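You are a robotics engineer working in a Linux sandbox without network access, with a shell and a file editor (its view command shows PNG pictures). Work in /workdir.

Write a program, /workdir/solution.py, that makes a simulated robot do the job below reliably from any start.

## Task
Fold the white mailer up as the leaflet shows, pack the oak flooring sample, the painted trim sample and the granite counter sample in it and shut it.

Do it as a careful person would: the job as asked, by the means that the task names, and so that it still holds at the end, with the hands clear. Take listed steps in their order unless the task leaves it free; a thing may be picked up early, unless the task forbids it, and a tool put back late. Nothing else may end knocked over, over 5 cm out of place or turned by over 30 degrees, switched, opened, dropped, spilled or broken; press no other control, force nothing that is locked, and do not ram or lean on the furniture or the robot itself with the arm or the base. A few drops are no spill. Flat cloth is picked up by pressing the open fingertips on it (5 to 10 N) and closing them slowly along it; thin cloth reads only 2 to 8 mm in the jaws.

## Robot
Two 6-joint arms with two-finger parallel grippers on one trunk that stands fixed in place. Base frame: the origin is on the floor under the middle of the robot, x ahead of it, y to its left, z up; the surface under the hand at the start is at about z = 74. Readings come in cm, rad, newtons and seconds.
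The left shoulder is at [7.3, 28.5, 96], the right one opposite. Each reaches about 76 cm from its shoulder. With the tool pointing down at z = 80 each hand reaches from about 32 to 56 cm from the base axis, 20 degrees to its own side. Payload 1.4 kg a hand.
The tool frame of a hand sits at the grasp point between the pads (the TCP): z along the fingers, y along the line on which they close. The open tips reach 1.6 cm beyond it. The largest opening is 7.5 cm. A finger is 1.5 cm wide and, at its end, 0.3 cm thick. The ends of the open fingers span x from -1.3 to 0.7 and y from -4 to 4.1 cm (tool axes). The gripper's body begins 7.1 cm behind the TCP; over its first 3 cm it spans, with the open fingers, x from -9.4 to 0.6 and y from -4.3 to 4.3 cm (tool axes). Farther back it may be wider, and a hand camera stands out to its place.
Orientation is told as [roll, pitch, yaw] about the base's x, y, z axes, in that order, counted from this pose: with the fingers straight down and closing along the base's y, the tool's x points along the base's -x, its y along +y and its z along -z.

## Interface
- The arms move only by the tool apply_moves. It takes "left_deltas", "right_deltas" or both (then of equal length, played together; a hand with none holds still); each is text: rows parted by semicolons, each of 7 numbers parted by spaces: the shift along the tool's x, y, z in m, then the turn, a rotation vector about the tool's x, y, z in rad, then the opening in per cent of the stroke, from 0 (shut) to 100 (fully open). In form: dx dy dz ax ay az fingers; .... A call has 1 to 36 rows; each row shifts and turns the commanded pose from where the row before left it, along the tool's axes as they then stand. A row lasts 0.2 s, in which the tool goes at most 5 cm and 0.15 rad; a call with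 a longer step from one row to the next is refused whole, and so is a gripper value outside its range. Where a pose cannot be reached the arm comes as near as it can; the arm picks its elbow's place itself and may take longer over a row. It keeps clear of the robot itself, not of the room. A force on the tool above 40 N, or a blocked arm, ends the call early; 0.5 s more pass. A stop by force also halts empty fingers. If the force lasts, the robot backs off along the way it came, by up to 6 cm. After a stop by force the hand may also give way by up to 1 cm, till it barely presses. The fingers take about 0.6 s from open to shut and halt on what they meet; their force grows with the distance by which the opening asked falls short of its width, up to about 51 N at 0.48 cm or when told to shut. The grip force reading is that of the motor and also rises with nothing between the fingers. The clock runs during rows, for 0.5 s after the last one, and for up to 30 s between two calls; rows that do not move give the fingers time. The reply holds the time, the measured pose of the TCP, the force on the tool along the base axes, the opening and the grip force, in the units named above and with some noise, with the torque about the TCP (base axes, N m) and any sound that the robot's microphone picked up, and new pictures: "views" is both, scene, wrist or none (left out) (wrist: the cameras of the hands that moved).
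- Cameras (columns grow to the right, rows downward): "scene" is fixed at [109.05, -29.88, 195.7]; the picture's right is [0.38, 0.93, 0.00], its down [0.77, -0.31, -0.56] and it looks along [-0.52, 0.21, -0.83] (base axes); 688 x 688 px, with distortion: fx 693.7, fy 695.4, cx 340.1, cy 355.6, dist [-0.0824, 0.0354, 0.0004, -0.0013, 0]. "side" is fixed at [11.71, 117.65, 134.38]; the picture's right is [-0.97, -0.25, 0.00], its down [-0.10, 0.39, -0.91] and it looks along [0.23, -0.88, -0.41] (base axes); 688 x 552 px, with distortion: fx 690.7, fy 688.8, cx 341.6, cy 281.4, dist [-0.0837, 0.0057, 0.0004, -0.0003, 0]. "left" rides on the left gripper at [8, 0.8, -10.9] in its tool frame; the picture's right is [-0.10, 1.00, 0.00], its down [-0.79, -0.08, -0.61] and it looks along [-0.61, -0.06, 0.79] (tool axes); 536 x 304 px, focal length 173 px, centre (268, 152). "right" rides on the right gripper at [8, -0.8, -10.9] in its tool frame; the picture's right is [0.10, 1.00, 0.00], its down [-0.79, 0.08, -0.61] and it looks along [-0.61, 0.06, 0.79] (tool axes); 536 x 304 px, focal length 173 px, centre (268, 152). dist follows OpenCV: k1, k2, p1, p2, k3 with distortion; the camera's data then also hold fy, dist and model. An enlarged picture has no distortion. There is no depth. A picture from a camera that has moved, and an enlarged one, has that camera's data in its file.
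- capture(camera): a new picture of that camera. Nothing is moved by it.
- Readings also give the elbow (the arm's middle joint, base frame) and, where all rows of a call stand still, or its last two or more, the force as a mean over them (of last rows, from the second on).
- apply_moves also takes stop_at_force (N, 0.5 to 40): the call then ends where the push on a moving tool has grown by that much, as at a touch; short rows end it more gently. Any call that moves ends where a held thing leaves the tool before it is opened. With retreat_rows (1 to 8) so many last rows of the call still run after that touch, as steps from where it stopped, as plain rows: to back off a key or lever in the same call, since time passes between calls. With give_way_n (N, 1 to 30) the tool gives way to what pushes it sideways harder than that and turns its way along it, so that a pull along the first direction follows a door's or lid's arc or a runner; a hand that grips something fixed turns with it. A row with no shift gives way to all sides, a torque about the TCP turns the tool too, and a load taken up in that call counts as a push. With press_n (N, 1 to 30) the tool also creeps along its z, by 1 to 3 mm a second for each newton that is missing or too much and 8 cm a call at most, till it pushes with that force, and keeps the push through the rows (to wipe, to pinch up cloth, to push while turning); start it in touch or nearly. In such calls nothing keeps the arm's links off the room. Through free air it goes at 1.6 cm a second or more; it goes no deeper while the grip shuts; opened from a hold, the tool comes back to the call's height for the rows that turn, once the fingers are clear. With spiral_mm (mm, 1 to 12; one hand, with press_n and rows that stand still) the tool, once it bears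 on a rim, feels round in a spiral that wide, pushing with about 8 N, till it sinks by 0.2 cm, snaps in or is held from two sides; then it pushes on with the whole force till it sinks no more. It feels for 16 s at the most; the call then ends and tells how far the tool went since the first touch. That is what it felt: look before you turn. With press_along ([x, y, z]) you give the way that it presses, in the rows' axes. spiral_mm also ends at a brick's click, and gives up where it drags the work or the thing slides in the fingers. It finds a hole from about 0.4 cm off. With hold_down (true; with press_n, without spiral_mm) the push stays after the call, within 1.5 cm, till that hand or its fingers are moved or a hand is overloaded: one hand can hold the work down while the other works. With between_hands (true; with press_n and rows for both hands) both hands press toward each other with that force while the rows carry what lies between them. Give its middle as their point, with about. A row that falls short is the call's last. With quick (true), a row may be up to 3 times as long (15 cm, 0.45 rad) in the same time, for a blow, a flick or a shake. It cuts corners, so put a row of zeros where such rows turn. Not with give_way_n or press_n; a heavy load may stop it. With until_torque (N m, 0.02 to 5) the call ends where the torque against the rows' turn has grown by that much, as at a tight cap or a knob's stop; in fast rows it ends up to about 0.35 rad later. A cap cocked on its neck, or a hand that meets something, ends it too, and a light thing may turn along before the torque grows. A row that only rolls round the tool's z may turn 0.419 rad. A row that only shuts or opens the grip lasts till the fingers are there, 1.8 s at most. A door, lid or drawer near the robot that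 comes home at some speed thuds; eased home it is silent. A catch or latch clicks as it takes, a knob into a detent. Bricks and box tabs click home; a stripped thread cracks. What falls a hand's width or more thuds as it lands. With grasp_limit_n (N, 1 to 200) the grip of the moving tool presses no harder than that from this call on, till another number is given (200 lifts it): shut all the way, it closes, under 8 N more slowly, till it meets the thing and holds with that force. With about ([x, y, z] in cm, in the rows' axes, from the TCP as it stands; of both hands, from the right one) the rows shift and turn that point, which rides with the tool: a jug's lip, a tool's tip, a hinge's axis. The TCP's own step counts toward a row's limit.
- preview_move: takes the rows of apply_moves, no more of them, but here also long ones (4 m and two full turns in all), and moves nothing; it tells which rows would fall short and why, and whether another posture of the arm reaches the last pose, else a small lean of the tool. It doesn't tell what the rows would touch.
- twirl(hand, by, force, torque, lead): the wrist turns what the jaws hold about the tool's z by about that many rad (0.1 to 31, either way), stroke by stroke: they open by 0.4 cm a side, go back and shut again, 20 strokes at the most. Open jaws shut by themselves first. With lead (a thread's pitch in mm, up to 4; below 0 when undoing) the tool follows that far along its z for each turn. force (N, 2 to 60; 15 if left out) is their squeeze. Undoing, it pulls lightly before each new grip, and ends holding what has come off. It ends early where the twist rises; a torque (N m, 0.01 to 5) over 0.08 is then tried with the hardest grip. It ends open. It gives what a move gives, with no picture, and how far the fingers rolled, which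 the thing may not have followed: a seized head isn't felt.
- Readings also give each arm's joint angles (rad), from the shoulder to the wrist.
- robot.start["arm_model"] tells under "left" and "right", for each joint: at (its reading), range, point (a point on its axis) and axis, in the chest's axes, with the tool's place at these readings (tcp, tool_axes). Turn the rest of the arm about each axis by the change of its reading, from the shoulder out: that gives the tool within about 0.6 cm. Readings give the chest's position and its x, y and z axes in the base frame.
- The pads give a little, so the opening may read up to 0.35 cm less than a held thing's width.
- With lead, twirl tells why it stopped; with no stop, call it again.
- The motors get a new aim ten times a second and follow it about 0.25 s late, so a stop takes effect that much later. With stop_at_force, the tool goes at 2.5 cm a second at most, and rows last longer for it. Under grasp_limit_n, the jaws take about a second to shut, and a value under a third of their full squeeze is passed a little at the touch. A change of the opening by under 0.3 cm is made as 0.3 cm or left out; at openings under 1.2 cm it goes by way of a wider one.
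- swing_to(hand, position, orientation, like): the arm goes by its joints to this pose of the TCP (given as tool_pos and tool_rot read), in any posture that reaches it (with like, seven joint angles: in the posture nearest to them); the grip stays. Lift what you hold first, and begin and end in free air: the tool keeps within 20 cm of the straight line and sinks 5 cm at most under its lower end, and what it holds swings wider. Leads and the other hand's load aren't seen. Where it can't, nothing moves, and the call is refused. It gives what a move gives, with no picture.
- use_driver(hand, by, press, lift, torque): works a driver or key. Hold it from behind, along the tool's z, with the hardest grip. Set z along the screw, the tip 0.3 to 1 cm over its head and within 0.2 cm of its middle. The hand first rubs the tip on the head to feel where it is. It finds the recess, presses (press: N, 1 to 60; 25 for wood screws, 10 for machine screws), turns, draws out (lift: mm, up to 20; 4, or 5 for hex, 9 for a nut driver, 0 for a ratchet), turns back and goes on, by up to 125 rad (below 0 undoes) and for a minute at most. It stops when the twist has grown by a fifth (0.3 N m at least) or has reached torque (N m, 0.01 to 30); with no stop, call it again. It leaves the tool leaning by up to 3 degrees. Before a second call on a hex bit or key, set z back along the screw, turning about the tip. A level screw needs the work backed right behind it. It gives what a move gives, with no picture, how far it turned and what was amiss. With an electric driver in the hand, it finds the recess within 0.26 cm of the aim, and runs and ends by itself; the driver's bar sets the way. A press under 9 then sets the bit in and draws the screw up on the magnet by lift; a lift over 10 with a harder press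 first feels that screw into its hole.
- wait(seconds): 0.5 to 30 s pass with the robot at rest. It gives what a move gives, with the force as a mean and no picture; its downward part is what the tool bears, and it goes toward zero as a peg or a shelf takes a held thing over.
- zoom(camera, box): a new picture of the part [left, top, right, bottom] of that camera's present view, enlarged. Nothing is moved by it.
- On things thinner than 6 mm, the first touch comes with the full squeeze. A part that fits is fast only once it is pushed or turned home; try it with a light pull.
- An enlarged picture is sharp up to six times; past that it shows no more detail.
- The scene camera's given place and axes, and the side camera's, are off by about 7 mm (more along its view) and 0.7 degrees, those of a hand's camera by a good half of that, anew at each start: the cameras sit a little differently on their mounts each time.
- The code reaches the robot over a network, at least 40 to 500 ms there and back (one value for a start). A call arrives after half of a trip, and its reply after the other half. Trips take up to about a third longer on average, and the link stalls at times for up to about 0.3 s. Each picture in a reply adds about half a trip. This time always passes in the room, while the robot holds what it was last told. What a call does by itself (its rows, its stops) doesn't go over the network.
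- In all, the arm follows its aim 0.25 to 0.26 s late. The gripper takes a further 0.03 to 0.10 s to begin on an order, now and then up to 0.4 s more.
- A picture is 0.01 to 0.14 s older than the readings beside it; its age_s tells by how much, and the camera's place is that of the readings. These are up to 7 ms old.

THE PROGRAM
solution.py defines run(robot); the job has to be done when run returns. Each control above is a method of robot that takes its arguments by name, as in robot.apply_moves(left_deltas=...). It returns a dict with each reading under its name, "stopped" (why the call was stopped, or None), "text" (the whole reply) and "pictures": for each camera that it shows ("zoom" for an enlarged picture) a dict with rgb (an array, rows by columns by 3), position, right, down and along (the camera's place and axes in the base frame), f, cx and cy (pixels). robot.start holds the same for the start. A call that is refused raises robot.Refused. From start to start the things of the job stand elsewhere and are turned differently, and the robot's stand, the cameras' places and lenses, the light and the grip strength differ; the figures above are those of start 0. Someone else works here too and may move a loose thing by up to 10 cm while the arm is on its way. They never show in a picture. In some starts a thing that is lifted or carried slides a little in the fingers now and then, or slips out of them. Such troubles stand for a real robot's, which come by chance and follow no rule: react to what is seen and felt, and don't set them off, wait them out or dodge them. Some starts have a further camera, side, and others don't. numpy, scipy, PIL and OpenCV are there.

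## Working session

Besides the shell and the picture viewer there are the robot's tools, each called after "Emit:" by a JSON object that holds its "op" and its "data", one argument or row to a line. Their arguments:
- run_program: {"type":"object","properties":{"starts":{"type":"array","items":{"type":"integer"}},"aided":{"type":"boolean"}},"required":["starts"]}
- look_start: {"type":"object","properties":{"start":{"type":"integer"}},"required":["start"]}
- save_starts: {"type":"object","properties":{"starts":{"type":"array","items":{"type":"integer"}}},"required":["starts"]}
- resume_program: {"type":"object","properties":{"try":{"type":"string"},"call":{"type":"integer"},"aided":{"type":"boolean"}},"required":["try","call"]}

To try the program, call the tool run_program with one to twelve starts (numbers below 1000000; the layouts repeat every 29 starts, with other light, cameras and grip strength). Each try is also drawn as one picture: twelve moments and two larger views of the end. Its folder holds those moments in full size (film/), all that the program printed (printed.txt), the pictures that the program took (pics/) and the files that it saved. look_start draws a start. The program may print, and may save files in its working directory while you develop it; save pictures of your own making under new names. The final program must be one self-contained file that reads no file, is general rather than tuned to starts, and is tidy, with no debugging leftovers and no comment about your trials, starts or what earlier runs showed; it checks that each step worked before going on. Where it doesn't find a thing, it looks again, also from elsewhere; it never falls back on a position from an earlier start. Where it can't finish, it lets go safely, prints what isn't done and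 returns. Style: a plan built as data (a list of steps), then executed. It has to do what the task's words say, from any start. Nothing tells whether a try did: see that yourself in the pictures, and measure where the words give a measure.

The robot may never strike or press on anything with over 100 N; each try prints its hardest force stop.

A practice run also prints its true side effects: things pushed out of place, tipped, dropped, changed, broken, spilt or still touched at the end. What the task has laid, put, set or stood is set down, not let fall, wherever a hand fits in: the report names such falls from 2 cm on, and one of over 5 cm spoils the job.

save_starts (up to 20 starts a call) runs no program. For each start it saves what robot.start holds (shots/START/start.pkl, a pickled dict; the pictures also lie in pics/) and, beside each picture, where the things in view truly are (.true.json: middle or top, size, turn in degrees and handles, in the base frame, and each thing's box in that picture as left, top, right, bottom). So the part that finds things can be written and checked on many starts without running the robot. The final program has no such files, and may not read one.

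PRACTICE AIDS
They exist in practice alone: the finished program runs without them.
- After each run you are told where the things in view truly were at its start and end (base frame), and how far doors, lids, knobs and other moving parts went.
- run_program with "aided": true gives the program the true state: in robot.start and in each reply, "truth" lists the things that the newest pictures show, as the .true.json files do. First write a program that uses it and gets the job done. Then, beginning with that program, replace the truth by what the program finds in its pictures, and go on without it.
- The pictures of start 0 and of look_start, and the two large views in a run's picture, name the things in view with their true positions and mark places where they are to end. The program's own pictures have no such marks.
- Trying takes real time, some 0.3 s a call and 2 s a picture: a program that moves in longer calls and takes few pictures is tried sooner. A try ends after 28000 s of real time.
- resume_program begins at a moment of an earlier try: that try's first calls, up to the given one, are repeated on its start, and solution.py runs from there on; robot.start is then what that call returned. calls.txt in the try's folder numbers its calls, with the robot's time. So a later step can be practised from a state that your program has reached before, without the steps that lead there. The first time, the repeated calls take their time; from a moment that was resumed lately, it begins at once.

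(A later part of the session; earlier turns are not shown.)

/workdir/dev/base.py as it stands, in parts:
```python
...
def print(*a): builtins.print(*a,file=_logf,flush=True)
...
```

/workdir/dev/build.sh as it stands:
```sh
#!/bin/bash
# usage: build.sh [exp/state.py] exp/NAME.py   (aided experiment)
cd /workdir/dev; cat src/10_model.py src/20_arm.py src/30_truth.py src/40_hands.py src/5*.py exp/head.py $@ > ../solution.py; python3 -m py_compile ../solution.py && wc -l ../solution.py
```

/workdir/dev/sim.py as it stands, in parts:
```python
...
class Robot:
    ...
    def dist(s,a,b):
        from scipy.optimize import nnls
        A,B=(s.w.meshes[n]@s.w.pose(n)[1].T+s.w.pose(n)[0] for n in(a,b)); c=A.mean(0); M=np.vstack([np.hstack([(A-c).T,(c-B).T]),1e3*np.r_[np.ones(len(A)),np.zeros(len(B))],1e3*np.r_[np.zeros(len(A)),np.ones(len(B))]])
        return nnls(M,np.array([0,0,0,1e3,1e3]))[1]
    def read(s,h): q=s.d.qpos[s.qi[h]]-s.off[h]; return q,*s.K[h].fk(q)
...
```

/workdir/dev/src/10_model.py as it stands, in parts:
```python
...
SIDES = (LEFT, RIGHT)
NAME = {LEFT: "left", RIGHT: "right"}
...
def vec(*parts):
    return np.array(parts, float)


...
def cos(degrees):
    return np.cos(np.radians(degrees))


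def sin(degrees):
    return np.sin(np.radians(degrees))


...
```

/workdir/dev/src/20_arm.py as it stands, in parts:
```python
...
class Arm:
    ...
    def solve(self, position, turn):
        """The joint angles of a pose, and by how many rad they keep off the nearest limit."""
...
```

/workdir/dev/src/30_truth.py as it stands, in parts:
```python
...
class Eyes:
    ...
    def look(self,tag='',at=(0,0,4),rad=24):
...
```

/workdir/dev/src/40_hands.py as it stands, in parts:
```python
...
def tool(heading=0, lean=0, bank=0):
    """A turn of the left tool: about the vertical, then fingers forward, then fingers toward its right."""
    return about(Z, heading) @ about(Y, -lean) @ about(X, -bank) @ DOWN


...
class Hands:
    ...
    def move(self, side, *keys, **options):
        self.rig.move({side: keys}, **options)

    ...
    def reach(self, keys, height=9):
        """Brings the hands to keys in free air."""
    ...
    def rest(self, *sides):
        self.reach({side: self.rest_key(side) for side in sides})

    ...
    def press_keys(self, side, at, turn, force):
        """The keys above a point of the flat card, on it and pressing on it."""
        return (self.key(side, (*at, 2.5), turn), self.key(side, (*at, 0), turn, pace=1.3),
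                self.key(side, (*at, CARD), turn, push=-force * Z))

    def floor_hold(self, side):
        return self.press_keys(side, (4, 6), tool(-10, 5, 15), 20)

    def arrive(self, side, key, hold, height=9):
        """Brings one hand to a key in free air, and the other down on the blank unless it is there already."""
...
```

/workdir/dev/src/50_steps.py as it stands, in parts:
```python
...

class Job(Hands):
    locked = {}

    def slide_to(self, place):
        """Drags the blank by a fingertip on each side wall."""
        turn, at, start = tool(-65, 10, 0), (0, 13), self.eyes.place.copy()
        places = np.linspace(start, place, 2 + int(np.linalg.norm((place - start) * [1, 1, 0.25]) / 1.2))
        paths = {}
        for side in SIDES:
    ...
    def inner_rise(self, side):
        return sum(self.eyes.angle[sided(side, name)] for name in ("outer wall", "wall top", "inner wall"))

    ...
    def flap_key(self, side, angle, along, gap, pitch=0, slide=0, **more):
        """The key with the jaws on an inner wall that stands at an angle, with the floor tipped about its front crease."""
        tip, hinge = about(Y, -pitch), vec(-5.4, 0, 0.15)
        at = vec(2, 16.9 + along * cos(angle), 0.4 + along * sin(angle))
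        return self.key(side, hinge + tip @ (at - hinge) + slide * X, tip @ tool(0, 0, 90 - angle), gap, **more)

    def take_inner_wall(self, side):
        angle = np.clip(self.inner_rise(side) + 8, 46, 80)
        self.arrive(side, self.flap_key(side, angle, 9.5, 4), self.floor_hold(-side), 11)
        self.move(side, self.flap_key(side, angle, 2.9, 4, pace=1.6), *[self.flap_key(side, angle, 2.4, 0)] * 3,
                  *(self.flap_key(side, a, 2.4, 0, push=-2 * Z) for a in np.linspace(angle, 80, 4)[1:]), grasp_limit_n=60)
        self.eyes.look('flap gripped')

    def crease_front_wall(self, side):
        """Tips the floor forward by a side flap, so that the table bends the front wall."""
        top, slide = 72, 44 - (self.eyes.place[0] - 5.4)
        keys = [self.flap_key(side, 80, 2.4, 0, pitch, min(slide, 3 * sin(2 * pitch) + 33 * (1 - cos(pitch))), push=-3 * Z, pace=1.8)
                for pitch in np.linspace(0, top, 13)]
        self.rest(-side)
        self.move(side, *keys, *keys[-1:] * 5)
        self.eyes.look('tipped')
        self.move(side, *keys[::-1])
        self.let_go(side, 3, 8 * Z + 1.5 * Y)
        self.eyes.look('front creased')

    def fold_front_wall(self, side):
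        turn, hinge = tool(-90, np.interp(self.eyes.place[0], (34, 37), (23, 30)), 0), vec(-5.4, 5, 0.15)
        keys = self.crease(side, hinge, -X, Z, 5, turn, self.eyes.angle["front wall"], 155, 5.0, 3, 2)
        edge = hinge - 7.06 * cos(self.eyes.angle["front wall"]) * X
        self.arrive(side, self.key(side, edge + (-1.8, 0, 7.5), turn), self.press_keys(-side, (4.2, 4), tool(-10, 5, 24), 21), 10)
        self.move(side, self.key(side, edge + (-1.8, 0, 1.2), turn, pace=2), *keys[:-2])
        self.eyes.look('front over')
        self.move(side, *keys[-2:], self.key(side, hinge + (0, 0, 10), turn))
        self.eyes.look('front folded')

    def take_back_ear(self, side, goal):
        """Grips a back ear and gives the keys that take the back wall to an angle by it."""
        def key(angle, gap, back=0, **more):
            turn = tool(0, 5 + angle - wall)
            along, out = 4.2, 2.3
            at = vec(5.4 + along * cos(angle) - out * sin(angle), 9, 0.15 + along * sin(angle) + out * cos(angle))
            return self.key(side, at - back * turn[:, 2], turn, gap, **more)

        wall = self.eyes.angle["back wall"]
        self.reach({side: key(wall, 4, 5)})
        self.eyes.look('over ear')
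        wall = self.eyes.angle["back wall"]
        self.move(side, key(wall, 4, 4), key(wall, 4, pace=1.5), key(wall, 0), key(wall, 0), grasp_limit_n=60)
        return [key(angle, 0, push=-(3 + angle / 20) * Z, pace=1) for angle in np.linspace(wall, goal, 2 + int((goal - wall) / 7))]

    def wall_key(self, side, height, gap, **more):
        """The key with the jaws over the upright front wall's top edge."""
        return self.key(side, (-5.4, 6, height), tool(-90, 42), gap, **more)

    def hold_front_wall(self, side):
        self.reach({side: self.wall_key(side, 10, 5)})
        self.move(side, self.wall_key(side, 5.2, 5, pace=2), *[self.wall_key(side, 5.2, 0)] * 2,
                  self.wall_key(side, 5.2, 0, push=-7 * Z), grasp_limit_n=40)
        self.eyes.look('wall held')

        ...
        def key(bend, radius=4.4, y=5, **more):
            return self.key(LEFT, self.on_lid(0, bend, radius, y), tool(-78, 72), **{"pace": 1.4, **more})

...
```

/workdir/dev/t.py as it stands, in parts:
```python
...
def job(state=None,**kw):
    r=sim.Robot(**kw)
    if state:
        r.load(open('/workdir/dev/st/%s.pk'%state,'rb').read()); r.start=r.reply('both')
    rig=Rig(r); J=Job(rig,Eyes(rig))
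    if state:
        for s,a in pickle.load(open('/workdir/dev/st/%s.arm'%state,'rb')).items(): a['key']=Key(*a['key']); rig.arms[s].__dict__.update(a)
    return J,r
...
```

```bash
cd /workdir/dev; python3 - <<'E'
p='src/50_steps.py'; t=open(p).read()
a=t.index("    def take_inner_wall"); b=t.index("    def fold_front_wall")
t=t[:a]+'''    def take_inner_wall(self, side):
        angle = np.clip(self.inner_rise(side) + 6, 44, 75)
        self.arrive(side, self.flap_key(side, angle, 9.5, 4), self.floor_hold(-side), 11)
        self.move(side, self.flap_key(side, angle, 2.9, 4, pace=1.6), *[self.flap_key(side, angle, 2.4, 0)] * 3,
                  *(self.flap_key(side, a, 2.4, 0, push=-2 * Z) for a in np.linspace(angle, HANDLE, 3)[1:]), grasp_limit_n=60)
        self.eyes.look('flap gripped')

    def crease_front_wall(self, side):
        """Tips the floor forward by a side flap, so that the table bends the front wall."""
        top, slide = 72, 44 - (self.eyes.place[0] - 5.4)
        keys = [self.flap_key(side, HANDLE, 2.4, 0, pitch, min(slide, 3 * sin(2 * pitch) + 33 * (1 - cos(pitch))), push=-3 * Z, pace=1.8)
                for pitch in np.linspace(0, top, 13)]
        away = self.flap_key(side, 42, 9.5, 3)
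        ending = [self.flap_key(side, 42, 2.4, 0), self.flap_key(side, 42, 2.4, 3), self.flap_key(side, 42, 2.4, 3), away]
        self.rest(-side)
        self.move(side, *keys, *keys[-1:] * 5)
        self.eyes.look('tipped')
        self.move(side, *keys[::-1], *ending)
        self.eyes.look('front creased')

'''+t[b:]
t=t.replace("class Job(Hands):","HANDLE = 56\n\n\nclass Job(Hands):")
open(p,'w').write(t)
E
./build.sh exp/e22.py; QUIET=pushed N=150 python3 pre.py 39.4 3.9 -5 26 | tail -n +16 | grep -v '^=='; QUIET=pushed N=150 python3 pre.py 28.7 -6.6 10 16 | grep -v '^==' | head -16;  QUIET=pushed N=1 python3 pre.py 28.7 -6.6 10 16
```

```text
822 ../solution.py
7 flap gripped t72 [36.9  2.  -1.2] tilt 0 rwt=14 riw=42 
8 tipped       t81 [45.5  2.5 -4.7] tilt 71 fw=63 rfe=2 row=-11 rwt=18 riw=53 
9 front creased t86 [37.6  2.4 -1.9] tilt 1 fw=33 rfe=-0 row=-5 rwt=11 riw=31 
10 front over   t102 [37.7  2.4 -2.3] tilt 0 fw=142 row=0 
11 front folded t104 [37.7  2.4 -2.4] tilt 0 fw=82 
12 wall held    t109 [37.7  2.4 -2.4] tilt 0 fw=90 
13 front ear    t121 [37.7  2.5 -2.3] tilt 0 rfe=89 
14 wall held    t125 [37.7  2.5 -2.4] tilt 0  
15 released     t128 [37.7  2.4 -2.5] tilt 0  
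16 front ear    t137 [37.8  2.4 -2.7] tilt 0 lfe=90 
17 over ear     t142 [37.8  2.4 -2.7] tilt 0  
18 back half    t147 [36.2  2.8 -1.4] tilt 0 fw=92 bw=47 lbe=90 
19 released     t149 [35.6  3.  -3.4] tilt 0 fw=82 lbe=91 row=-2 
20 over ear     t154 [35.4  3.1 -4. ] tilt 1  
21 both         t157 [35.4  3.2 -4.2] tilt 0 rbe=90 
22 carried      t158 [37.8  2.2 -0.1] tilt 0  
23 left off     t163 [37.8  2.2 -0.1] tilt 0 lbe=88 row=0 
24 back held    t166 [37.9  2.3 -0.3] tilt 0 bw=90 
25 outer up     t175 [37.9  2.3 -0.6] tilt 0 lbe=90 low=90 lwt=19 liw=42 
26 inner down   t178 [37.9  2.2 -0.9] tilt 0 lwt=69 liw=59 
27 clamped      t180 [37.9  2.2 -1. ] tilt 0 lwt=83 liw=90 
   call 129 a click
30 ear let go   t187 [37.8  2.1 -1.6] tilt 0 fw=85 bw=85 lwt=90 rbe=87 
31 outer up     t198 [37.7  2.1 -2.1] tilt 0 rbe=89 row=88 rwt=18 riw=46 
32 inner down   t201 [37.8  2.1 -1.8] tilt 0 row=90 rwt=59 riw=69 
33 clamped      t203 [37.7  2.1 -2. ] tilt 0 rwt=91 riw=83 
   call 147 a click
36 carried      t210 [38.1  0.3  0.4] tilt 1 riw=90 
37 side let go  t212 [38.   0.3  0.7] tilt 1  
38 side let go  t215 [38.   0.3  0.8] tilt 0  
39 gripped      t222 [38.1  0.5 -0.3] tilt 0  
40 over box     t229 [38.1  0.5 -0.3] tilt 0  
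41 set down     t232 [38.2  0.5 -0.3] tilt 0  
42 packed       t237 [38.2  0.5 -0.3] tilt 0  
43 gripped      t246 [38.2  0.5 -0.3] tilt 0  
44 over box     t254 [38.2  0.5 -0.3] tilt 0  
45 set down     t257 [38.2  0.5 -0.3] tilt 0  
46 packed       t262 [38.2  0.5 -0.3] tilt 0  
47 gripped      t270 [38.2  0.5 -0.3] tilt 0  
48 over box     t276 [38.2  0.5 -0.3] tilt 0  
49 set down     t278 [38.2  0.5 -0.3] tilt 0  
50 packed       t283 [38.2  0.5 -0.3] tilt 0  
51 lid held     t290 [38.2  0.6 -1.3] tilt 0 lid=5 
52 tuck over    t297 [38.2  0.6 -1.7] tilt 0 tuck=133 
53 tuck folded  t300 [38.2  0.6 -1.6] tilt 0 tuck=72 
54 wing swept   t304 [38.1  0.6 -1.6] tilt 0 lw=126 
55 wing pinched t306 [38.   0.5 -0.6] tilt 0 lw=172 
56 lid let go   t310 [37.7 -0.1  0.2] tilt 0  
57 wing swept   t314 [37.4 -0.2  0.1] tilt 0 rw=129 
58 wing pinched t316 [37.2 -0.  -1.1] tilt 0 rw=172 
59 wings let go t320 [37.3  0.1 -1.6] tilt 0 lid=0 lw=103 rw=96 
60 by lid       t323 [37.3  0.1 -1.6] tilt 0  
61 lid 47       t327 [37.1  0.  -1.2] tilt 0 lid=46 tuck=109 
62 lid 63       t330 [37.4  0.  -2. ] tilt 0 lid=69 tuck=98 
63 lid down     t334 [37.3  0.2 -1.8] tilt 0 bw=89 lid=93 tuck=86 
64 lid let go   t336 [37.3  0.2 -1.7] tilt 0 bw=85 lid=63 tuck=95 
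65 end          t340 [37.3  0.2 -1.7] tilt 0  
{'hh': (4.5, 'lpbase', 'rrail', 95.8), 'beam': (4.6, 'lw2', 'beam', 92.6)}
start 2 [28.7 -6.6 10. ]
0 slid         t9 [34.2 -9.6  2.7] tilt 0  
1 ear lifted   t21 [34.2 -9.6  2.6] tilt 0 lbe=40 
2 ear folded   t29 [34.2 -9.6  2.6] tilt 0 lbe=86 
3 inner lifted t38 [34.1 -9.6  2.8] tilt 0 lwt=10 liw=28 
4 ear lifted   t50 [34.1 -9.6  2.8] tilt 0 rbe=40 
5 ear folded   t58 [34.1 -9.6  2.8] tilt 0 rbe=89 
6 inner lifted t67 [34.1 -9.5  2.4] tilt 0 rwt=11 riw=28 
7 flap gripped t73 [34.1 -9.5  2.4] tilt 0 rwt=14 riw=42 
8 tipped       t81 [45.6 -8.5 -3.8] tilt 70 fw=62 rfe=3 row=-11 rwt=17 riw=53 
9 front creased t86 [34.2 -9.1  2.1] tilt 1 fw=32 rfe=-0 row=-5 rwt=11 riw=31 
10 front over   t102 [34.3 -9.1  1.9] tilt 0 fw=142 row=0 
11 front folded t105 [34.3 -9.1  1.8] tilt 0 fw=82 
12 wall held    t109 [34.3 -9.1  1.8] tilt 0 fw=90 
13 front ear    t121 [34.3 -9.1  1.7] tilt 0 rfe=89 
14 wall held    t126 [34.3 -9.1  1.6] tilt 0  
65 end          t341 [37.4 -0.4 -2.2] tilt 0  
{'beam': (2.0, 'lw2', 'beam', 93.0), 'hh': (3.3, 'lpbase', 'rrail', 96.2)}
```

```bash
cd /workdir/dev; cat static.py; cat > c.py <<'E'
from t import *
import mujoco
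J,r=job(box=(34.2,-9.4,2),edge=16)
def gap(side,key):
    h=NAME[side]; q,m=J.rig.arms[side].solve(key.position,key.turn); q0=r.d.qpos.copy(); r.d.qpos[r.qi[h]]=q; mujoco.mj_kinematics(r.m,r.d)
    g=min((r.dist(r.m.geom(a).name,'beam'),r.m.geom(a).name) for a in r.own[h]); r.d.qpos[:]=q0
    return '%4.1f %-6s m%.2f'%(*g,m)
for place in [(34.2,-9.4,2),(36,-2,0)]:
  J.eyes.place=vec(*place)
  for side in SIDES:
    for head in (-90,-70):
        print(place,side,head,' | '.join(gap(side,J.key(side,(-13.2,5,1.2),tool(head,lean))) for lean in (0,8,15,23,30)))
E
python3 c.py
```

```text
"""static clearance of commanded poses"""
from t import *
import mujoco
def put(J,r,keys):
    mg=9
    for s,k in keys.items():
        a=J.rig.arms[s]; q,m=a.solve(k.position,k.turn); q=q+a.torques(q,k.push)/a.STIFFNESS; mg=min(mg,m,(q-a.LOW).min(),(a.HIGH-q).min()); h=NAME[s]
        r.d.qpos[r.qi[h]]=q; r.d.qpos[r.fq[h]]=k.gap/200
    mujoco.mj_kinematics(r.m,r.d); return mg
def gap(r,cap=7):
    best=(cap,'',''); B=r.m.geom('beam').id; X=r.d.geom_xpos; rb=r.m.geom_rbound
    P=[((np.linalg.norm(X[a]-X[b])-rb[a]-rb[b])*100,a,b) for a in r.own['left'] for b in r.own['right']]+[(X[a][0]*100-rb[a]*100-13.8,a,B) for h in sim.HANDS for a in r.own[h]]
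    for lo,a,b in sorted(P):
        if lo>best[0]: break
        x=r.dist(r.m.geom(a).name,r.m.geom(b).name)-(.8 if b==B else 0)
        if x<best[0]: best=(round(x,1),r.m.geom(a).name,r.m.geom(b).name)
    return best
POSES={'A':(33,-4,-15),'B':(37,0,0),'C':(41,0,0)}
(34.2, -9.4, 2) 1 -90  3.1 lw2    m0.78 |  2.7 lnbase m0.99 |  2.3 lnbase m1.11 |  2.1 lnbase m0.95 |  2.1 lnbase m0.81
(34.2, -9.4, 2) 1 -70  3.4 lnbase m0.77 |  3.2 lrail  m1.00 |  2.4 lw2    m1.11 |  1.4 lw2    m0.93 |  0.7 lw2    m0.78
(34.2, -9.4, 2) -1 -90  1.8 rw2    m0.60 |  1.7 rw2    m0.49 |  1.5 rw2    m0.41 |  1.2 rw2    m0.32 |  1.1 rw2    m0.25
(34.2, -9.4, 2) -1 -70  3.1 rw2    m0.64 |  2.2 rw2    m0.50 |  1.3 rw2    m0.39 |  0.3 rw2    m0.26 |  0.0 rw2    m0.15
(36, -2, 0) 1 -90  4.2 lw2    m0.94 |  4.0 lw2    m0.96 |  3.8 lw2    m0.83 |  3.5 lw2    m0.69 |  3.5 lw2    m0.58
(36, -2, 0) 1 -70  4.9 lnbase m0.93 |  4.5 lw2    m0.96 |  3.6 lw2    m0.82 |  2.7 lw2    m0.66 |  2.0 lw2    m0.52
(36, -2, 0) -1 -90  3.9 rw2    m0.94 |  3.7 rw2    m0.80 |  3.4 rw2    m0.69 |  3.3 rw2    m0.56 |  3.1 rw2    m0.47
(36, -2, 0) -1 -70  4.9 rpbase m0.97 |  4.2 rw2    m0.81 |  3.3 rw2    m0.67 |  2.4 rw2    m0.52 |  1.6 rw2    m0.40
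```

```bash
cd /workdir/dev; cat top.py; python3 top.py "[1,2,3,8,15,27]"
```

```text
"""top views of the starts in the base frame (x up 0..100, y left +70..-70)"""
import pickle,cv2,numpy as np,sys
def project(cam,P):
    q=(P-cam['position'])@np.array([cam['right'],cam['down'],cam['along']]).T; x,y=q[...,0]/q[...,2],q[...,1]/q[...,2]; k=cam.get('dist',[0]*5); r=x*x+y*y; g=1+k[0]*r+k[1]*r*r+k[4]*r**3
    return np.stack([cam['f']*x*g+cam['cx'],cam.get('fy',cam['f'])*y*g+cam['cy']],-1)
ims=[]
for s in eval(sys.argv[1]):
    cam=pickle.load(open(f'/workdir/shots/{s}/start.pkl','rb'))['pictures']['scene']; S=3.4
    X,Y=np.meshgrid(np.arange(100,0,-1/S),np.arange(70,-70,-1/S),indexing='ij')
    uv=project(cam,np.stack([X,Y,X*0+74.1],-1)).astype('f4'); o=cv2.remap(cam['rgb'][...,::-1],uv[...,0],uv[...,1],cv2.INTER_LINEAR); o=cv2.convertScaleAbs(o,alpha=1.3)
    for x in range(0,100,10):
        for y in range(-60,70,10): cv2.circle(o,(int((70-y)*S),int((100-x)*S)),1+(x%50==0 and y==0)*2,(0,0,255),-1)
    cv2.putText(o,str(s),(3,18),0,0.7,(0,255,255),2); ims.append(o)
while len(ims)%4: ims.append(ims[0]*0)
cv2.imwrite('/workdir/pics/m.png',np.vstack([np.hstack(ims[i:i+4]) for i in range(0,len(ims),4)]))
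```

View /workdir/pics/m.png

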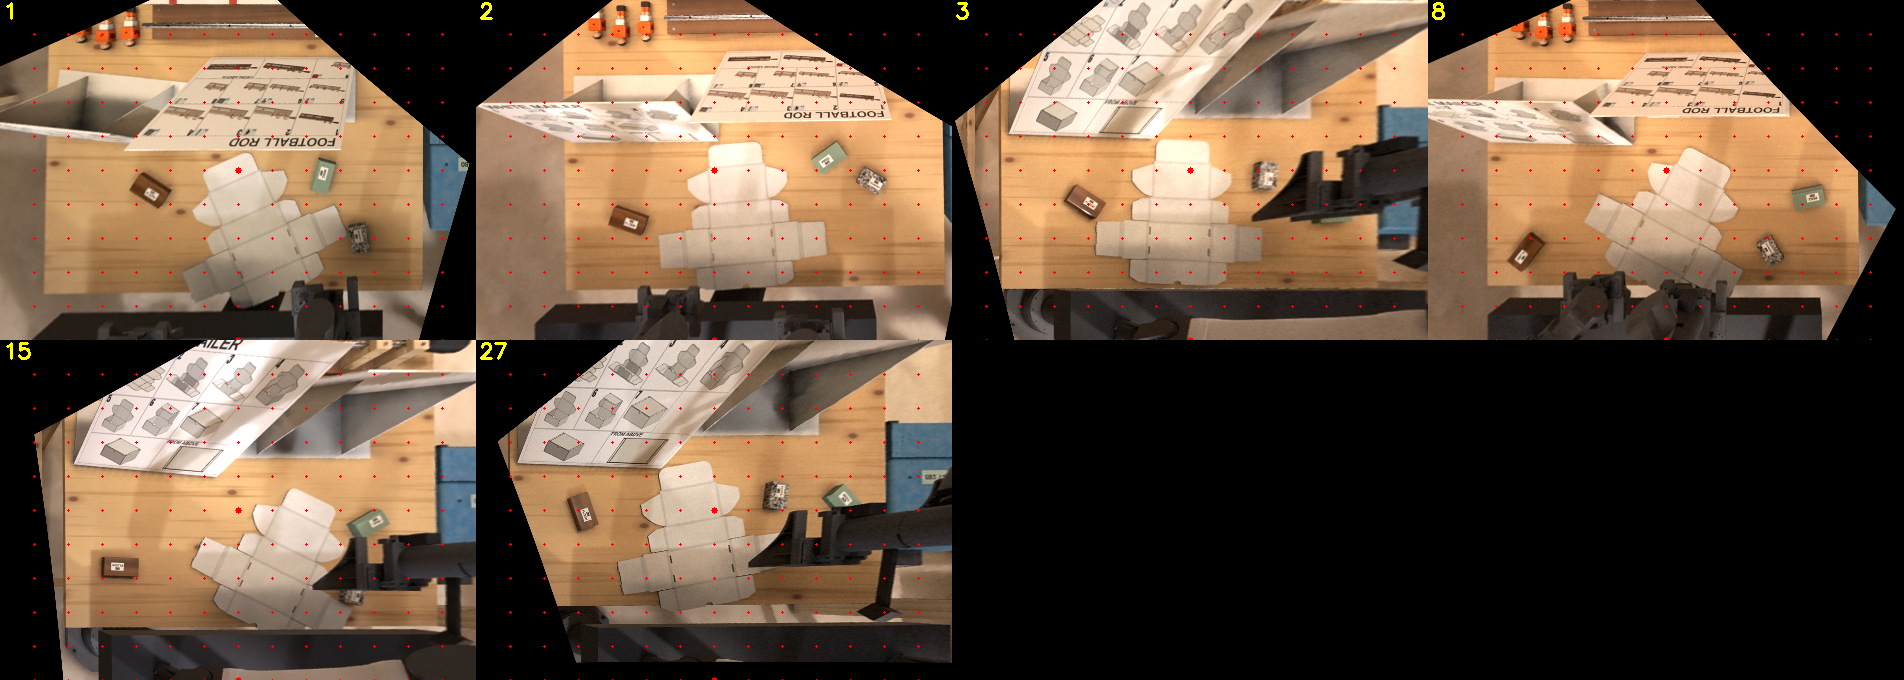

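```bash
cd /workdir/dev; python3 - <<'E'
p='src/50_steps.py'; t=open(p).read()
a=t.index("    def fold_front_wall"); b=t.index("    def take_back_ear")
t=t[:a]+'''    def fold_front_wall(self, side):
        """Bends the front wall well past upright with the near finger's pad, so that it stays standing."""
        def key(angle, shift=(0, 0, 0), force=3, **more):
            ray, onward = vec(-cos(angle), 0, sin(angle)), vec(sin(angle), 0, cos(angle))
            at = vec(-5.4, 5, 0.15) + (7.06 * ray - 2 * Z if angle < 90 else 5.06 * ray) - 0.15 * onward + shift
            return self.key(side, at, tool(-90, 30), np.interp(angle, (45, 110), (7, 3.2)), -1,
                            push=force * (onward - np.interp(angle, (40, 70), (1, 0)) * ray), **{"pace": 1.4, **more})

        start = self.eyes.angle["front wall"]
        self.arrive(side, key(start, (-1.3, 0, 6), 0, pace=3), self.press_keys(-side, (4.2, 4), tool(-10, 5, 24), 21), 10)
        self.move(side, key(start, (-1.3, 0, 0), 0, pace=2), key(start, force=0),
                  *(key(angle) for angle in np.linspace(start, 155, 8)), *[key(155)] * 25)
        self.eyes.look('front over')
        self.move(side, key(130, force=0), key(100, force=0), self.wall_key(side, 5.2, 5, pace=1.5))
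        self.eyes.look('front folded')

'''+t[b:]
t=t.replace('''        self.reach({side: self.wall_key(side, 10, 5)})
        self.move(side, self.wall_key(side, 5.2, 5, pace=2)''','''        if np.linalg.norm(self.rig.arms[side].key.position - self.wall_key(side, 5.2, 5).position) > 1.5:
            self.reach({side: self.wall_key(side, 10, 5)})
        self.move(side, self.wall_key(side, 5.2, 5, pace=2)''')
open(p,'w').write(t)
E
./build.sh exp/e22.py; QUIET=pushed N=150 python3 pre.py 28.7 -6.6 10 16 | grep -v '^==' | sed -n '10,20p;$p'
```

```text
829 ../solution.py
8 tipped       t81 [45.6 -8.5 -3.8] tilt 70 fw=62 rfe=3 row=-11 rwt=17 riw=53 
9 front creased t86 [34.2 -9.1  2.1] tilt 1 fw=32 rfe=-0 row=-5 rwt=11 riw=31 
10 front over   t102 [34.3 -9.1  1.9] tilt 0 fw=142 row=0 
11 front folded t104 [34.3 -9.1  1.9] tilt 0 fw=82 
12 wall held    t106 [34.3 -9.1  1.9] tilt 0 fw=90 
13 front ear    t119 [34.3 -8.9  2. ] tilt 0 rfe=89 
14 wall held    t123 [34.3 -8.9  2. ] tilt 0  
15 released     t126 [34.3 -8.9  1.9] tilt 0  
16 front ear    t135 [34.4 -9.   1.5] tilt 0 lfe=89 
17 over ear     t140 [34.4 -8.9  1.6] tilt 0  
18 back half    t145 [34.3 -8.9  1.6] tilt 0 bw=48 lbe=90 
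{'beam': (5.4, 'lw2', 'beam', 92.8), 'hh': (3.7, 'lpbase', 'rrail', 95.6)}
```

Emit:
{"op": "run_program", "data": {
  "starts": [25,9,2,13,24],
  "aided": true
}}

```text
start 25: the program ran to its end; ended at 105 s after 69 calls; force stops 1, the hardest at 41 N; side effects: none; picture: runs/022_start25/film.png
truly, at the start (base frame, cm): white mailer middle [39.4, 3.9, 74.1], turned -99.0 degrees; oak flooring sample middle [41.2, 39.4, 74.8], turned 143.0 degrees; white mailer inside top [39.8, 3.9, 74.3], turned -99.0 degrees; painted trim sample middle [52.7, -32.2, 74.8], turned 8.0 degrees; granite counter sample middle [55.7, -18.2, 74.8], turned 105.0 degrees; white mailer left front ear middle [32.4, 16.5, 74.1], turned to -0.0 degrees (shut 90.0, open 0.0); white mailer front wall middle [30.6, 5.2, 74.1], turned to 0.0 degrees (shut 90.0, open 0.0); white mailer left outer wall middle [41.3, 16.7, 74.1], turned to -0.0 degrees (shut 90.0, open 0.0); white mailer left wall top middle [41.9, 20.5, 74.1], turned to 0.0 degrees (shut 90.0, open 0.0); white mailer left inner wall middle [42.5, 24.3, 74.1], turned to 0.0 degrees (shut 90.0, open 0.0); white mailer right front ear middle [29.0, -6.0, 74.1], turned to -0.0 degrees (shut 90.0, open 0.0); white mailer left back ear middle [49.8, 13.9, 74.1], turned to 0.0 degrees (shut 90.0, open 0.0); white mailer back wall middle [48.3, 2.6, 74.1], turned to -0.0 degrees (shut 90.0, open 0.0); white mailer right outer wall middle [37.5, -8.8, 74.1], turned to -0.0 degrees (shut 90.0, open 0.0); white mailer right wall top middle [36.9, -12.7, 74.1], turned to 0.0 degrees (shut 90.0, open 0.0); white mailer right back ear middle [46.4, -8.7, 74.1], turned to 0.0 degrees (shut 90.0, open 0.0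)
truly, at the end (base frame, cm): white mailer middle [38.0, 2.9, 74.1], turned -92.0 degrees; oak flooring sample middle [41.2, 39.4, 74.8], turned 143.0 degrees; white mailer inside top [38.4, 2.9, 74.3], turned -92.0 degrees; painted trim sample middle [52.7, -32.2, 74.8], turned 8.0 degrees; granite counter sample middle [55.7, -18.2, 74.8], turned 105.0 degrees; white mailer left front ear middle [29.6, 14.6, 74.2], turned to 0.0 degrees (shut 90.0, open 0.0); white mailer right back ear middle [46.5, -6.4, 76.6], turned to 89.9 degrees (shut 90.0, open 0.0); white mailer front wall middle [29.1, 3.2, 74.2], turned to 0.0 degrees (shut 90.0, open 0.0); white mailer back wall middle [47.0, 2.6, 74.1], turned to -0.0 degrees (shut 90.0, open 0.0); white mailer right outer wall middle [37.6, -10.0, 74.3], turned to 2.1 degrees (shut 90.0, open 0.0); white mailer right wall top middle [37.4, -13.9, 74.5], turned to 6.5 degrees (shut 90.0, open 0.0); white mailer left outer wall middle [38.4, 15.8, 74.2], turned to 0.0 degrees (shut 90.0, open 0.0); white mailer left back ear middle [47.1, 11.6, 76.6], turned to 90.0 degrees (shut 90.0, open 0.0); white mailer lid middle [55.7, 2.3, 74.1], turned to 0.0 degrees (shut 90.0, open 0.0); white mailer right front ear middle [28.8, -8.2, 74.2], turned to 0.1 degrees (shut 90.0, open 0.0); white mailer right lid wing middle [55.3, -8.5, 74.1], turned to 0.0 degrees (shut 90.0, open 0.0)
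truly, parts that move: white mailer left front ear turns from 90 (shut) to 0 (open) degrees: -0 at the start, -0 to -0 on the way, 0 at the end; white mailer front wall turns from 90 (shut) to 0 (open) degrees: 0 at the start, 0 to 0 on the way, 0 at the end; white mailer left outer wall turns from 90 (shut) to 0 (open) degrees: -0 at the start, -0 to -0 on the way, 0 at the end; white mailer left wall top turns from 90 (shut) to 0 (open) degrees: 0 at the start, 0 to 12.3 on the way, 12.3 at the end; white mailer left inner wall turns from 90 (shut) to 0 (open) degrees: 0 at the start, 0 to 13.5 on the way, 13.5 at the end; white mailer right front ear turns from 90 (shut) to 0 (open) degrees: -0 at the start, -0 to 0.1 on the way, 0.1 at the end; white mailer left back ear turns from 90 (shut) to 0 (open) degrees: 0 at the start, 0 to 90.7 on the way, 90 at the end; white mailer back wall turns from 90 (shut) to 0 (open) degrees: -0 at the start, -0 to -0 on the way, -0 at the end

start 9: the program ran to its end; ended at 159 s after 104 calls; force stops 1, the hardest at 40 N; side effects: sample box front is still touched; picture: runs/022_start9/film.png
truly, at the start (base frame, cm): white mailer middle [42.3, -3.1, 74.1], turned -82.0 degrees; oak flooring sample middle [51.6, 42.6, 74.8], turned 155.0 degrees; white mailer inside top [42.7, -3.1, 74.3], turned -82.0 degrees; painted trim sample middle [63.4, -22.9, 74.8], turned -78.0 degrees; granite counter sample middle [66.3, -35.2, 74.8], turned -69.0 degrees; white mailer right front ear middle [35.1, -15.6, 74.1], turned to -0.0 degrees (shut 90.0, open 0.0); white mailer right wall top middle [44.5, -19.7, 74.1], turned to 0.0 degrees (shut 90.0, open 0.0); white mailer left front ear middle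 [32.0, 7.0, 74.1], turned to -0.0 degrees (shut 90.0, open 0.0); white mailer right inner wall middle [45.0, -23.5, 74.1], turned to 0.0 degrees (shut 90.0, open 0.0); white mailer right outer wall middle [44.0, -15.9, 74.1], turned to -0.0 degrees (shut 90.0, open 0.0); white mailer left wall top middle [40.0, 13.5, 74.1], turned to 0.0 degrees (shut 90.0, open 0.0); white mailer left inner wall middle [39.5, 17.3, 74.1], turned to 0.0 degrees (shut 90.0, open 0.0); white mailer left outer wall middle [40.6, 9.7, 74.1], turned to -0.0 degrees (shut 90.0, open 0.0); white mailer front wall middle [33.4, -4.3, 74.1], turned to -0.0 degrees (shut 90.0, open 0.0); white mailer right back ear middle [52.5, -13.2, 74.1], turned to 0.0 degrees (shut 90.0, open 0.0); white mailer left back ear middle [49.5, 9.4, 74.1], turned to 0.0 degrees (shut 90.0, open 0.0)
truly, at the end (base frame, cm): white mailer middle [39.0, -1.4, 74.2], turned -89.0 degrees; oak flooring sample middle [51.6, 42.6, 74.8], turned 155.0 degrees; white mailer inside top [39.4, -1.4, 74.3], turned -89.0 degrees; painted trim sample middle [63.4, -22.9, 74.8], turned -78.0 degrees; granite counter sample middle [66.3, -35.2, 74.8], turned -69.0 degrees; white mailer front wall middle [30.1, -1.6, 74.1], turned to -0.0 degrees (shut 90.0, open 0.0); white mailer right back ear middle [48.0, -10.1, 76.6], turned to 89.9 degrees (shut 90.0, open 0.0); white mailer left front ear middle [29.9, 9.8, 74.2], turned to 0.1 degrees (shut 90.0, open 0.0); white mailer back wall middle [47.9, -1.1, 74.2], turned to -0.0 degrees (shut 90.0, open 0.0); white mailer right outer wall middle [39.3, -14.3, 74.3], turned to 2.2 degrees (shut 90.0, open 0.0); white mailer right wall top middle [39.4, -18.1, 74.5], turned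 to 10.3 degrees (shut 90.0, open 0.0); white mailer left outer wall middle [38.6, 11.5, 74.2], turned to 0.0 degrees (shut 90.0, open 0.0); white mailer lid middle [56.7, -0.9, 74.1], turned to -0.0 degrees (shut 90.0, open 0.0); white mailer right front ear middle [30.5, -13.0, 74.2], turned to 0.1 degrees (shut 90.0, open 0.0); white mailer left back ear middle [47.6, 7.9, 76.6], turned to 88.7 degrees (shut 90.0, open 0.0); white mailer right lid wing middle [56.9, -11.7, 74.2], turned to 0.0 degrees (shut 90.0, open 0.0)
truly, parts that move: white mailer right front ear turns from 90 (shut) to 0 (open) degrees: -0 at the start, -0 to 0.1 on the way, 0.1 at the end; white mailer right wall top turns from 90 (shut) to 0 (open) degrees: 0 at the start, 0 to 13.5 on the way, 10.3 at the end; white mailer left front ear turns from 90 (shut) to 0 (open) degrees: -0 at the start, -0 to 0.1 on the way, 0.1 at the end; white mailer right inner wall turns from 90 (shut) to 0 (open) degrees: 0 at the start, 0 to 11.6 on the way, 8.8 at the end; white mailer right outer wall turns from 90 (shut) to 0 (open) degrees: -0 at the start, -0 to 2.4 on the way, 2.2 at the end; white mailer left wall top turns from 90 (shut) to 0 (open) degrees: 0 at the start, 0 to 10 on the way, 10 at the end; white mailer left inner wall turns from 90 (shut) to 0 (open) degrees: 0 at the start, -0.1 to 15.9 on the way, 15.9 at the end; white mailer left outer wall turns from 90 (shut) to 0 (open) degrees: -0 at the start, -0 to -0 on the way, 0 at the end

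start 2: the program ran to its end; ended at 185 s after 100 calls; force stops 0; side effects: none; picture: runs/022_start2/film.png
truly, at the start (base frame, cm): white mailer middle [28.7, -6.6, 74.1], turned -86.0 degrees; oak flooring sample middle [36.5, 26.0, 74.8], turned -110.0 degrees; white mailer inside top [29.1, -6.6, 74.3], turned -86.0 degrees; painted trim sample middle [53.7, -32.1, 74.8], turned 125.0 degrees; granite counter sample middle [46.9, -44.0, 74.8], turned -121.0 degrees; white mailer left outer wall middle [27.8, 6.3, 74.1], turned to -0.0 degrees (shut 90.0, open 0.0); white mailer left front ear middle [19.1, 4.2, 74.1], turned to -0.0 degrees (shut 90.0, open 0.0); white mailer left wall top middle [27.5, 10.2, 74.1], turned to 0.0 degrees (shut 90.0, open 0.0); white mailer left back ear middle [36.7, 5.4, 74.1], turned to 0.0 degrees (shut 90.0, open 0.0); white mailer front wall middle [19.8, -7.2, 74.1], turned to 0.0 degrees (shut 90.0, open 0.0); white mailer left inner wall middle [27.3, 14.0, 74.1], turned to 0.0 degrees (shut 90.0, open 0.0); white mailer back wall middle [37.6, -6.0, 74.1], turned to -0.0 degrees (shut 90.0, open 0.0); white mailer left lid wing middle [45.6, 5.4, 74.1], turned to 0.0 degrees (shut 90.0, open 0.0); white mailer right inner wall middle [30.1, -27.2, 74.1], turned to 0.0 degrees (shut 90.0, open 0.0); white mailer right wall top middle [29.8, -23.3, 74.1], turned to 0.0 degrees (shut 90.0, open 0.0); white mailer lid middle [46.4, -5.4, 74.1], turned to -0.0 degrees (shut 90.0, open 0.0)
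truly, at the end (base frame, cm): white mailer middle [33.3, -9.9, 74.2], turned -86.0 degrees; oak flooring sample middle [36.5, 26.0, 74.8], turned -110.0 degrees; white mailer inside top [33.7, -9.9, 74.3], turned -86.0 degrees; painted trim sample middle [53.7, -32.1, 74.8], turned 125.0 degrees; granite counter sample middle [46.9, -44.0, 74.8], turned -121.0 degrees; white mailer right back ear middle [42.8, -18.3, 76.6], turned to 89.6 degrees (shut 90.0, open 0.0); white mailer back wall middle [42.3, -9.3, 74.2], turned to -0.2 degrees (shut 90.0, open 0.0); white mailer front wall middle [24.8, -10.5, 75.7], turned to 26.6 degrees (shut 90.0, open 0.0); white mailer right outer wall middle [34.2, -22.8, 74.2], turned to -0.0 degrees (shut 90.0, open 0.0); white mailer left front ear middle [24.1, 0.8, 75.7], turned to 0.1 degrees (shut 90.0, open 0.0); white mailer right wall top middle [34.5, -26.7, 74.2], turned to 12.5 degrees (shut 90.0, open 0.0); white mailer left back ear middle [41.5, -0.3, 76.6], turned to 87.9 degrees (shut 90.0, open 0.0); white mailer right front ear middle [25.7, -21.9, 75.7], turned to 1.4 degrees (shut 90.0, open 0.0); white mailer lid middle [51.1, -8.7, 74.2], turned to 0.4 degrees (shut 90.0, open 0.0); white mailer right lid wing middle [51.7, -19.5, 74.2], turned to 0.0 degrees (shut 90.0, open 0.0); white mailer right inner wall middle [34.7, -29.5, 76.7], turned to 31.8 degrees (shut 90.0, open 0.0)
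truly, parts that move: white mailer left outer wall turns from 90 (shut) to 0 (open) degrees: -0 at the start, -0 to 3.7 on the way, 3.7 at the end; white mailer left front ear turns from 90 (shut) to 0 (open) degrees: -0 at the start, -0.6 to 0.1 on the way, 0.1 at the end; white mailer left wall top turns from 90 (shut) to 0 (open) degrees: 0 at the start, 0 to 11.8 on the way, 11.8 at the end; white mailer left back ear turns from 90 (shut) to 0 (open) degrees: 0 at the start, 0 to 88.4 on the way, 87.9 at the end; white mailer front wall turns from 90 (shut) to 0 (open) degrees: 0 at the start, 0 to 26.6 on the way, 26.6 at the end; white mailer left inner wall turns from 90 (shut) to 0 (open) degrees: 0 at the start, 0 to 16.3 on the way, 16.3 at the end; white mailer back wall turns from 90 (shut) to 0 (open) degrees: -0 at the start, -0.3 to -0 on the way, -0.2 at the end; white mailer left lid wing turns from 90 (shut) to 0 (open) degrees: 0 at the start, 0 to 0 on the way, 0 at the end

start 13: the program ran to its end; ended at 143 s after 96 calls; force stops 1, the hardest at 41 N; side effects: none; picture: runs/022_start13/film.png
truly, at the start (base frame, cm): white mailer middle [39.1, -1.0, 74.1], turned -127.0 degrees; oak flooring sample middle [34.0, 29.0, 74.8], turned 166.0 degrees; white mailer inside top [39.4, -1.3, 74.3], turned -127.0 degrees; painted trim sample middle [47.8, -38.5, 74.8], turned 176.0 degrees; granite counter sample middle [30.4, -37.1, 74.8], turned 25.0 degrees; white mailer front wall middle [32.0, 4.4, 74.1], turned to 0.0 degrees (shut 90.0, open 0.0); white mailer right front ear middle [25.2, -4.7, 74.1], turned to -0.0 degrees (shut 90.0, open 0.0); white mailer right back ear middle [39.2, -15.4, 74.1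], turned to 0.0 degrees (shut 90.0, open 0.0); white mailer right inner wall middle [26.6, -17.4, 74.1], turned to 0.0 degrees (shut 90.0, open 0.0); white mailer right wall top middle [28.9, -14.3, 74.1], turned to 0.0 degrees (shut 90.0, open 0.0); white mailer right lid wing middle [46.6, -20.4, 74.1], turned to 0.0 degrees (shut 90.0, open 0.0); white mailer right outer wall middle [31.2, -11.3, 74.1], turned to -0.0 degrees (shut 90.0, open 0.0); white mailer left front ear middle [39.0, 13.4, 74.1], turned to -0.0 degrees (shut 90.0, open 0.0); white mailer left outer wall middle [46.9, 9.2, 74.1], turned to -0.0 degrees (shut 90.0, open 0.0); white mailer back wall middle [46.2, -6.5, 74.1], turned to -0.0 degrees (shut 90.0, open 0.0); white mailer lid middle [53.2, -11.8, 74.1], turned to -0.0 degrees (shut 90.0, open 0.0)
truly, at the end (base frame, cm): white mailer middle [36.4, -1.2, 74.2], turned -90.0 degrees; oak flooring sample middle [34.0, 29.0, 74.8], turned 166.0 degrees; white mailer inside top [36.8, -1.2, 74.3], turned -90.0 degrees; painted trim sample middle [47.8, -38.5, 74.8], turned 176.0 degrees; granite counter sample middle [30.4, -37.1, 74.8], turned 25.0 degrees; white mailer left front ear middle [27.5, 10.1, 74.2], turned to 0.0 degrees (shut 90.0, open 0.0); white mailer right back ear middle [45.3, -10.2, 76.6], turned to 88.1 degrees (shut 90.0, open 0.0); white mailer front wall middle [27.5, -1.3, 74.2], turned to 0.0 degrees (shut 90.0, open 0.0); white mailer back wall middle [45.4, -1.1, 74.2], turned to -0.0 degrees (shut 90.0, open 0.0); white mailer right outer wall middle [36.5, -14.1, 74.3], turned to 2.7 degrees (shut 90.0, open 0.0); white mailer left outer wall middle [36.3, 11.7, 74.3], turned to 3.0 degrees (shut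 90.0, open 0.0); white mailer right wall top middle [36.5, -18.0, 74.6], turned to 9.0 degrees (shut 90.0, open 0.0); white mailer lid middle [54.1, -1.1, 74.2], turned to 0.0 degrees (shut 90.0, open 0.0); white mailer left back ear middle [45.1, 8.1, 76.5], turned to 85.0 degrees (shut 90.0, open 0.0); white mailer right front ear middle [27.7, -12.6, 74.2], turned to 0.0 degrees (shut 90.0, open 0.0); white mailer right lid wing middle [54.2, -11.9, 74.2], turned to 0.0 degrees (shut 90.0, open 0.0)
truly, parts that move: white mailer front wall turns from 90 (shut) to 0 (open) degrees: 0 at the start, 0 to 0 on the way, 0 at the end; white mailer right front ear turns from 90 (shut) to 0 (open) degrees: -0 at the start, -0 to -0 on the way, 0 at the end; white mailer right back ear turns from 90 (shut) to 0 (open) degrees: 0 at the start, 0 to 88.6 on the way, 88.1 at the end; white mailer right inner wall turns from 90 (shut) to 0 (open) degrees: 0 at the start, 0 to 11.5 on the way, 8.5 at the end; white mailer right wall top turns from 90 (shut) to 0 (open) degrees: 0 at the start, 0 to 15.5 on the way, 9 at the end; white mailer right lid wing turns from 90 (shut) to 0 (open) degrees: 0 at the start, 0 to 0 on the way, 0 at the end; white mailer right outer wall turns from 90 (shut) to 0 (open) degrees: -0 at the start, -0 to 2.7 on the way, 2.7 at the end; white mailer left front ear turns from 90 (shut) to 0 (open) degrees: -0 at the start, -0 to -0 on the way, 0 at the end

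start 24: the program ran to its end; ended at 108 s after 64 calls; force stops 0; side effects: sample box is still touched; picture: runs/022_start24/film.png
truly, at the start (base frame, cm): white mailer middle [41.0, 3.7, 74.1], turned -91.0 degrees; oak flooring sample middle [59.3, 35.6, 74.8], turned -178.0 degrees; white mailer inside top [41.4, 3.7, 74.3], turned -91.0 degrees; painted trim sample middle [62.5, -27.6, 74.8], turned 48.0 degrees; granite counter sample middle [37.4, -31.6, 74.8], turned -91.0 degrees; white mailer right front ear middle [32.0, -7.5, 74.1], turned to -0.0 degrees (shut 90.0, open 0.0); white mailer right wall top middle [40.7, -13.0, 74.1], turned to 0.0 degrees (shut 90.0, open 0.0); white mailer right inner wall middle [40.7, -16.9, 74.1], turned to 0.0 degrees (shut 90.0, open 0.0); white mailer right outer wall middle [40.8, -9.2, 74.1], turned to -0.0 degrees (shut 90.0, open 0.0); white mailer front wall middle [32.0, 3.9, 74.1], turned to 0.0 degrees (shut 90.0, open 0.0); white mailer left front ear middle [32.3, 15.3, 74.1], turned to -0.0 degrees (shut 90.0, open 0.0); white mailer right back ear middle [49.6, -7.8, 74.1], turned to 0.0 degrees (shut 90.0, open 0.0); white mailer left outer wall middle [41.1, 16.6, 74.1], turned to -0.0 degrees (shut 90.0, open 0.0); white mailer left wall top middle [41.2, 20.5, 74.1], turned to 0.0 degrees (shut 90.0, open 0.0); white mailer left inner wall middle [41.2, 24.3, 74.1], turned to 0.0 degrees (shut 90.0, open 0.0); white mailer back wall middle [49.9, 3.6, 74.1], turned to -0.0 degrees (shut 90.0, open 0.0)
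truly, at the end (base frame, cm): white mailer middle [37.0, 1.0, 74.1], turned -90.0 degrees; oak flooring sample middle [59.3, 35.6, 74.8], turned -178.0 degrees; white mailer inside top [37.4, 1.0, 74.3], turned -90.0 degrees; painted trim sample middle [62.5, -27.6, 74.8], turned 48.0 degrees; granite counter sample middle [37.4, -31.6, 74.8], turned -91.0 degrees; white mailer right back ear middle [45.9, -10.4, 74.2], turned to 0.0 degrees (shut 90.0, open 0.0); white mailer back wall middle [45.9, 1.0, 74.1], turned to 0.0 degrees (shut 90.0, open 0.0); white mailer right outer wall middle [37.1, -11.9, 74.2], turned to 0.0 degrees (shut 90.0, open 0.0); white mailer right wall top middle [37.1, -15.8, 74.2], turned to 0.1 degrees (shut 90.0, open 0.0); white mailer right front ear middle [28.2, -10.5, 74.2], turned to 0.0 degrees (shut 90.0, open 0.0); white mailer front wall middle [28.1, 0.9, 74.2], turned to 0.0 degrees (shut 90.0, open 0.0); white mailer right lid wing middle [54.7, -9.8, 74.2], turned to 0.0 degrees (shut 90.0, open 0.0); white mailer left inner wall middle [36.9, 21.2, 76.2], turned to 6.7 degrees (shut 90.0, open 0.0); white mailer lid middle [54.7, 1.1, 74.1], turned to -0.0 degrees (shut 90.0, open 0.0); white mailer right inner wall middle [37.1, -19.6, 74.2], turned to -0.0 degrees (shut 90.0, open 0.0); white mailer left back ear middle [45.7, 9.9, 76.6], turned to 91.5 degrees (shut 90.0, open 0.0)
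truly, parts that move: white mailer right front ear turns from 90 (shut) to 0 (open) degrees: -0 at the start, -0 to -0 on the way, 0 at the end; white mailer right wall top turns from 90 (shut) to 0 (open) degrees: 0 at the start, 0 to 0.2 on the way, 0.1 at the end; white mailer right inner wall turns from 90 (shut) to 0 (open) degrees: 0 at the start, 0 to 0 on the way, -0 at the end; white mailer right outer wall turns from 90 (shut) to 0 (open) degrees: -0 at the start, -0 to -0 on the way, 0 at the end; white mailer front wall turns from 90 (shut) to 0 (open) degrees: 0 at the start, 0 to 0 on the way, 0 at the end; white mailer left front ear turns from 90 (shut) to 0 (open) degrees: -0 at the start, -0 to -0 on the way, 0 at the end; white mailer right back ear turns from 90 (shut) to 0 (open) degrees: 0 at the start, 0 to 0 on the way, 0 at the end; white mailer left outer wall turns from 90 (shut) to 0 (open) degrees: -0 at the start, -0 to 0.7 on the way, -0 at the end
```

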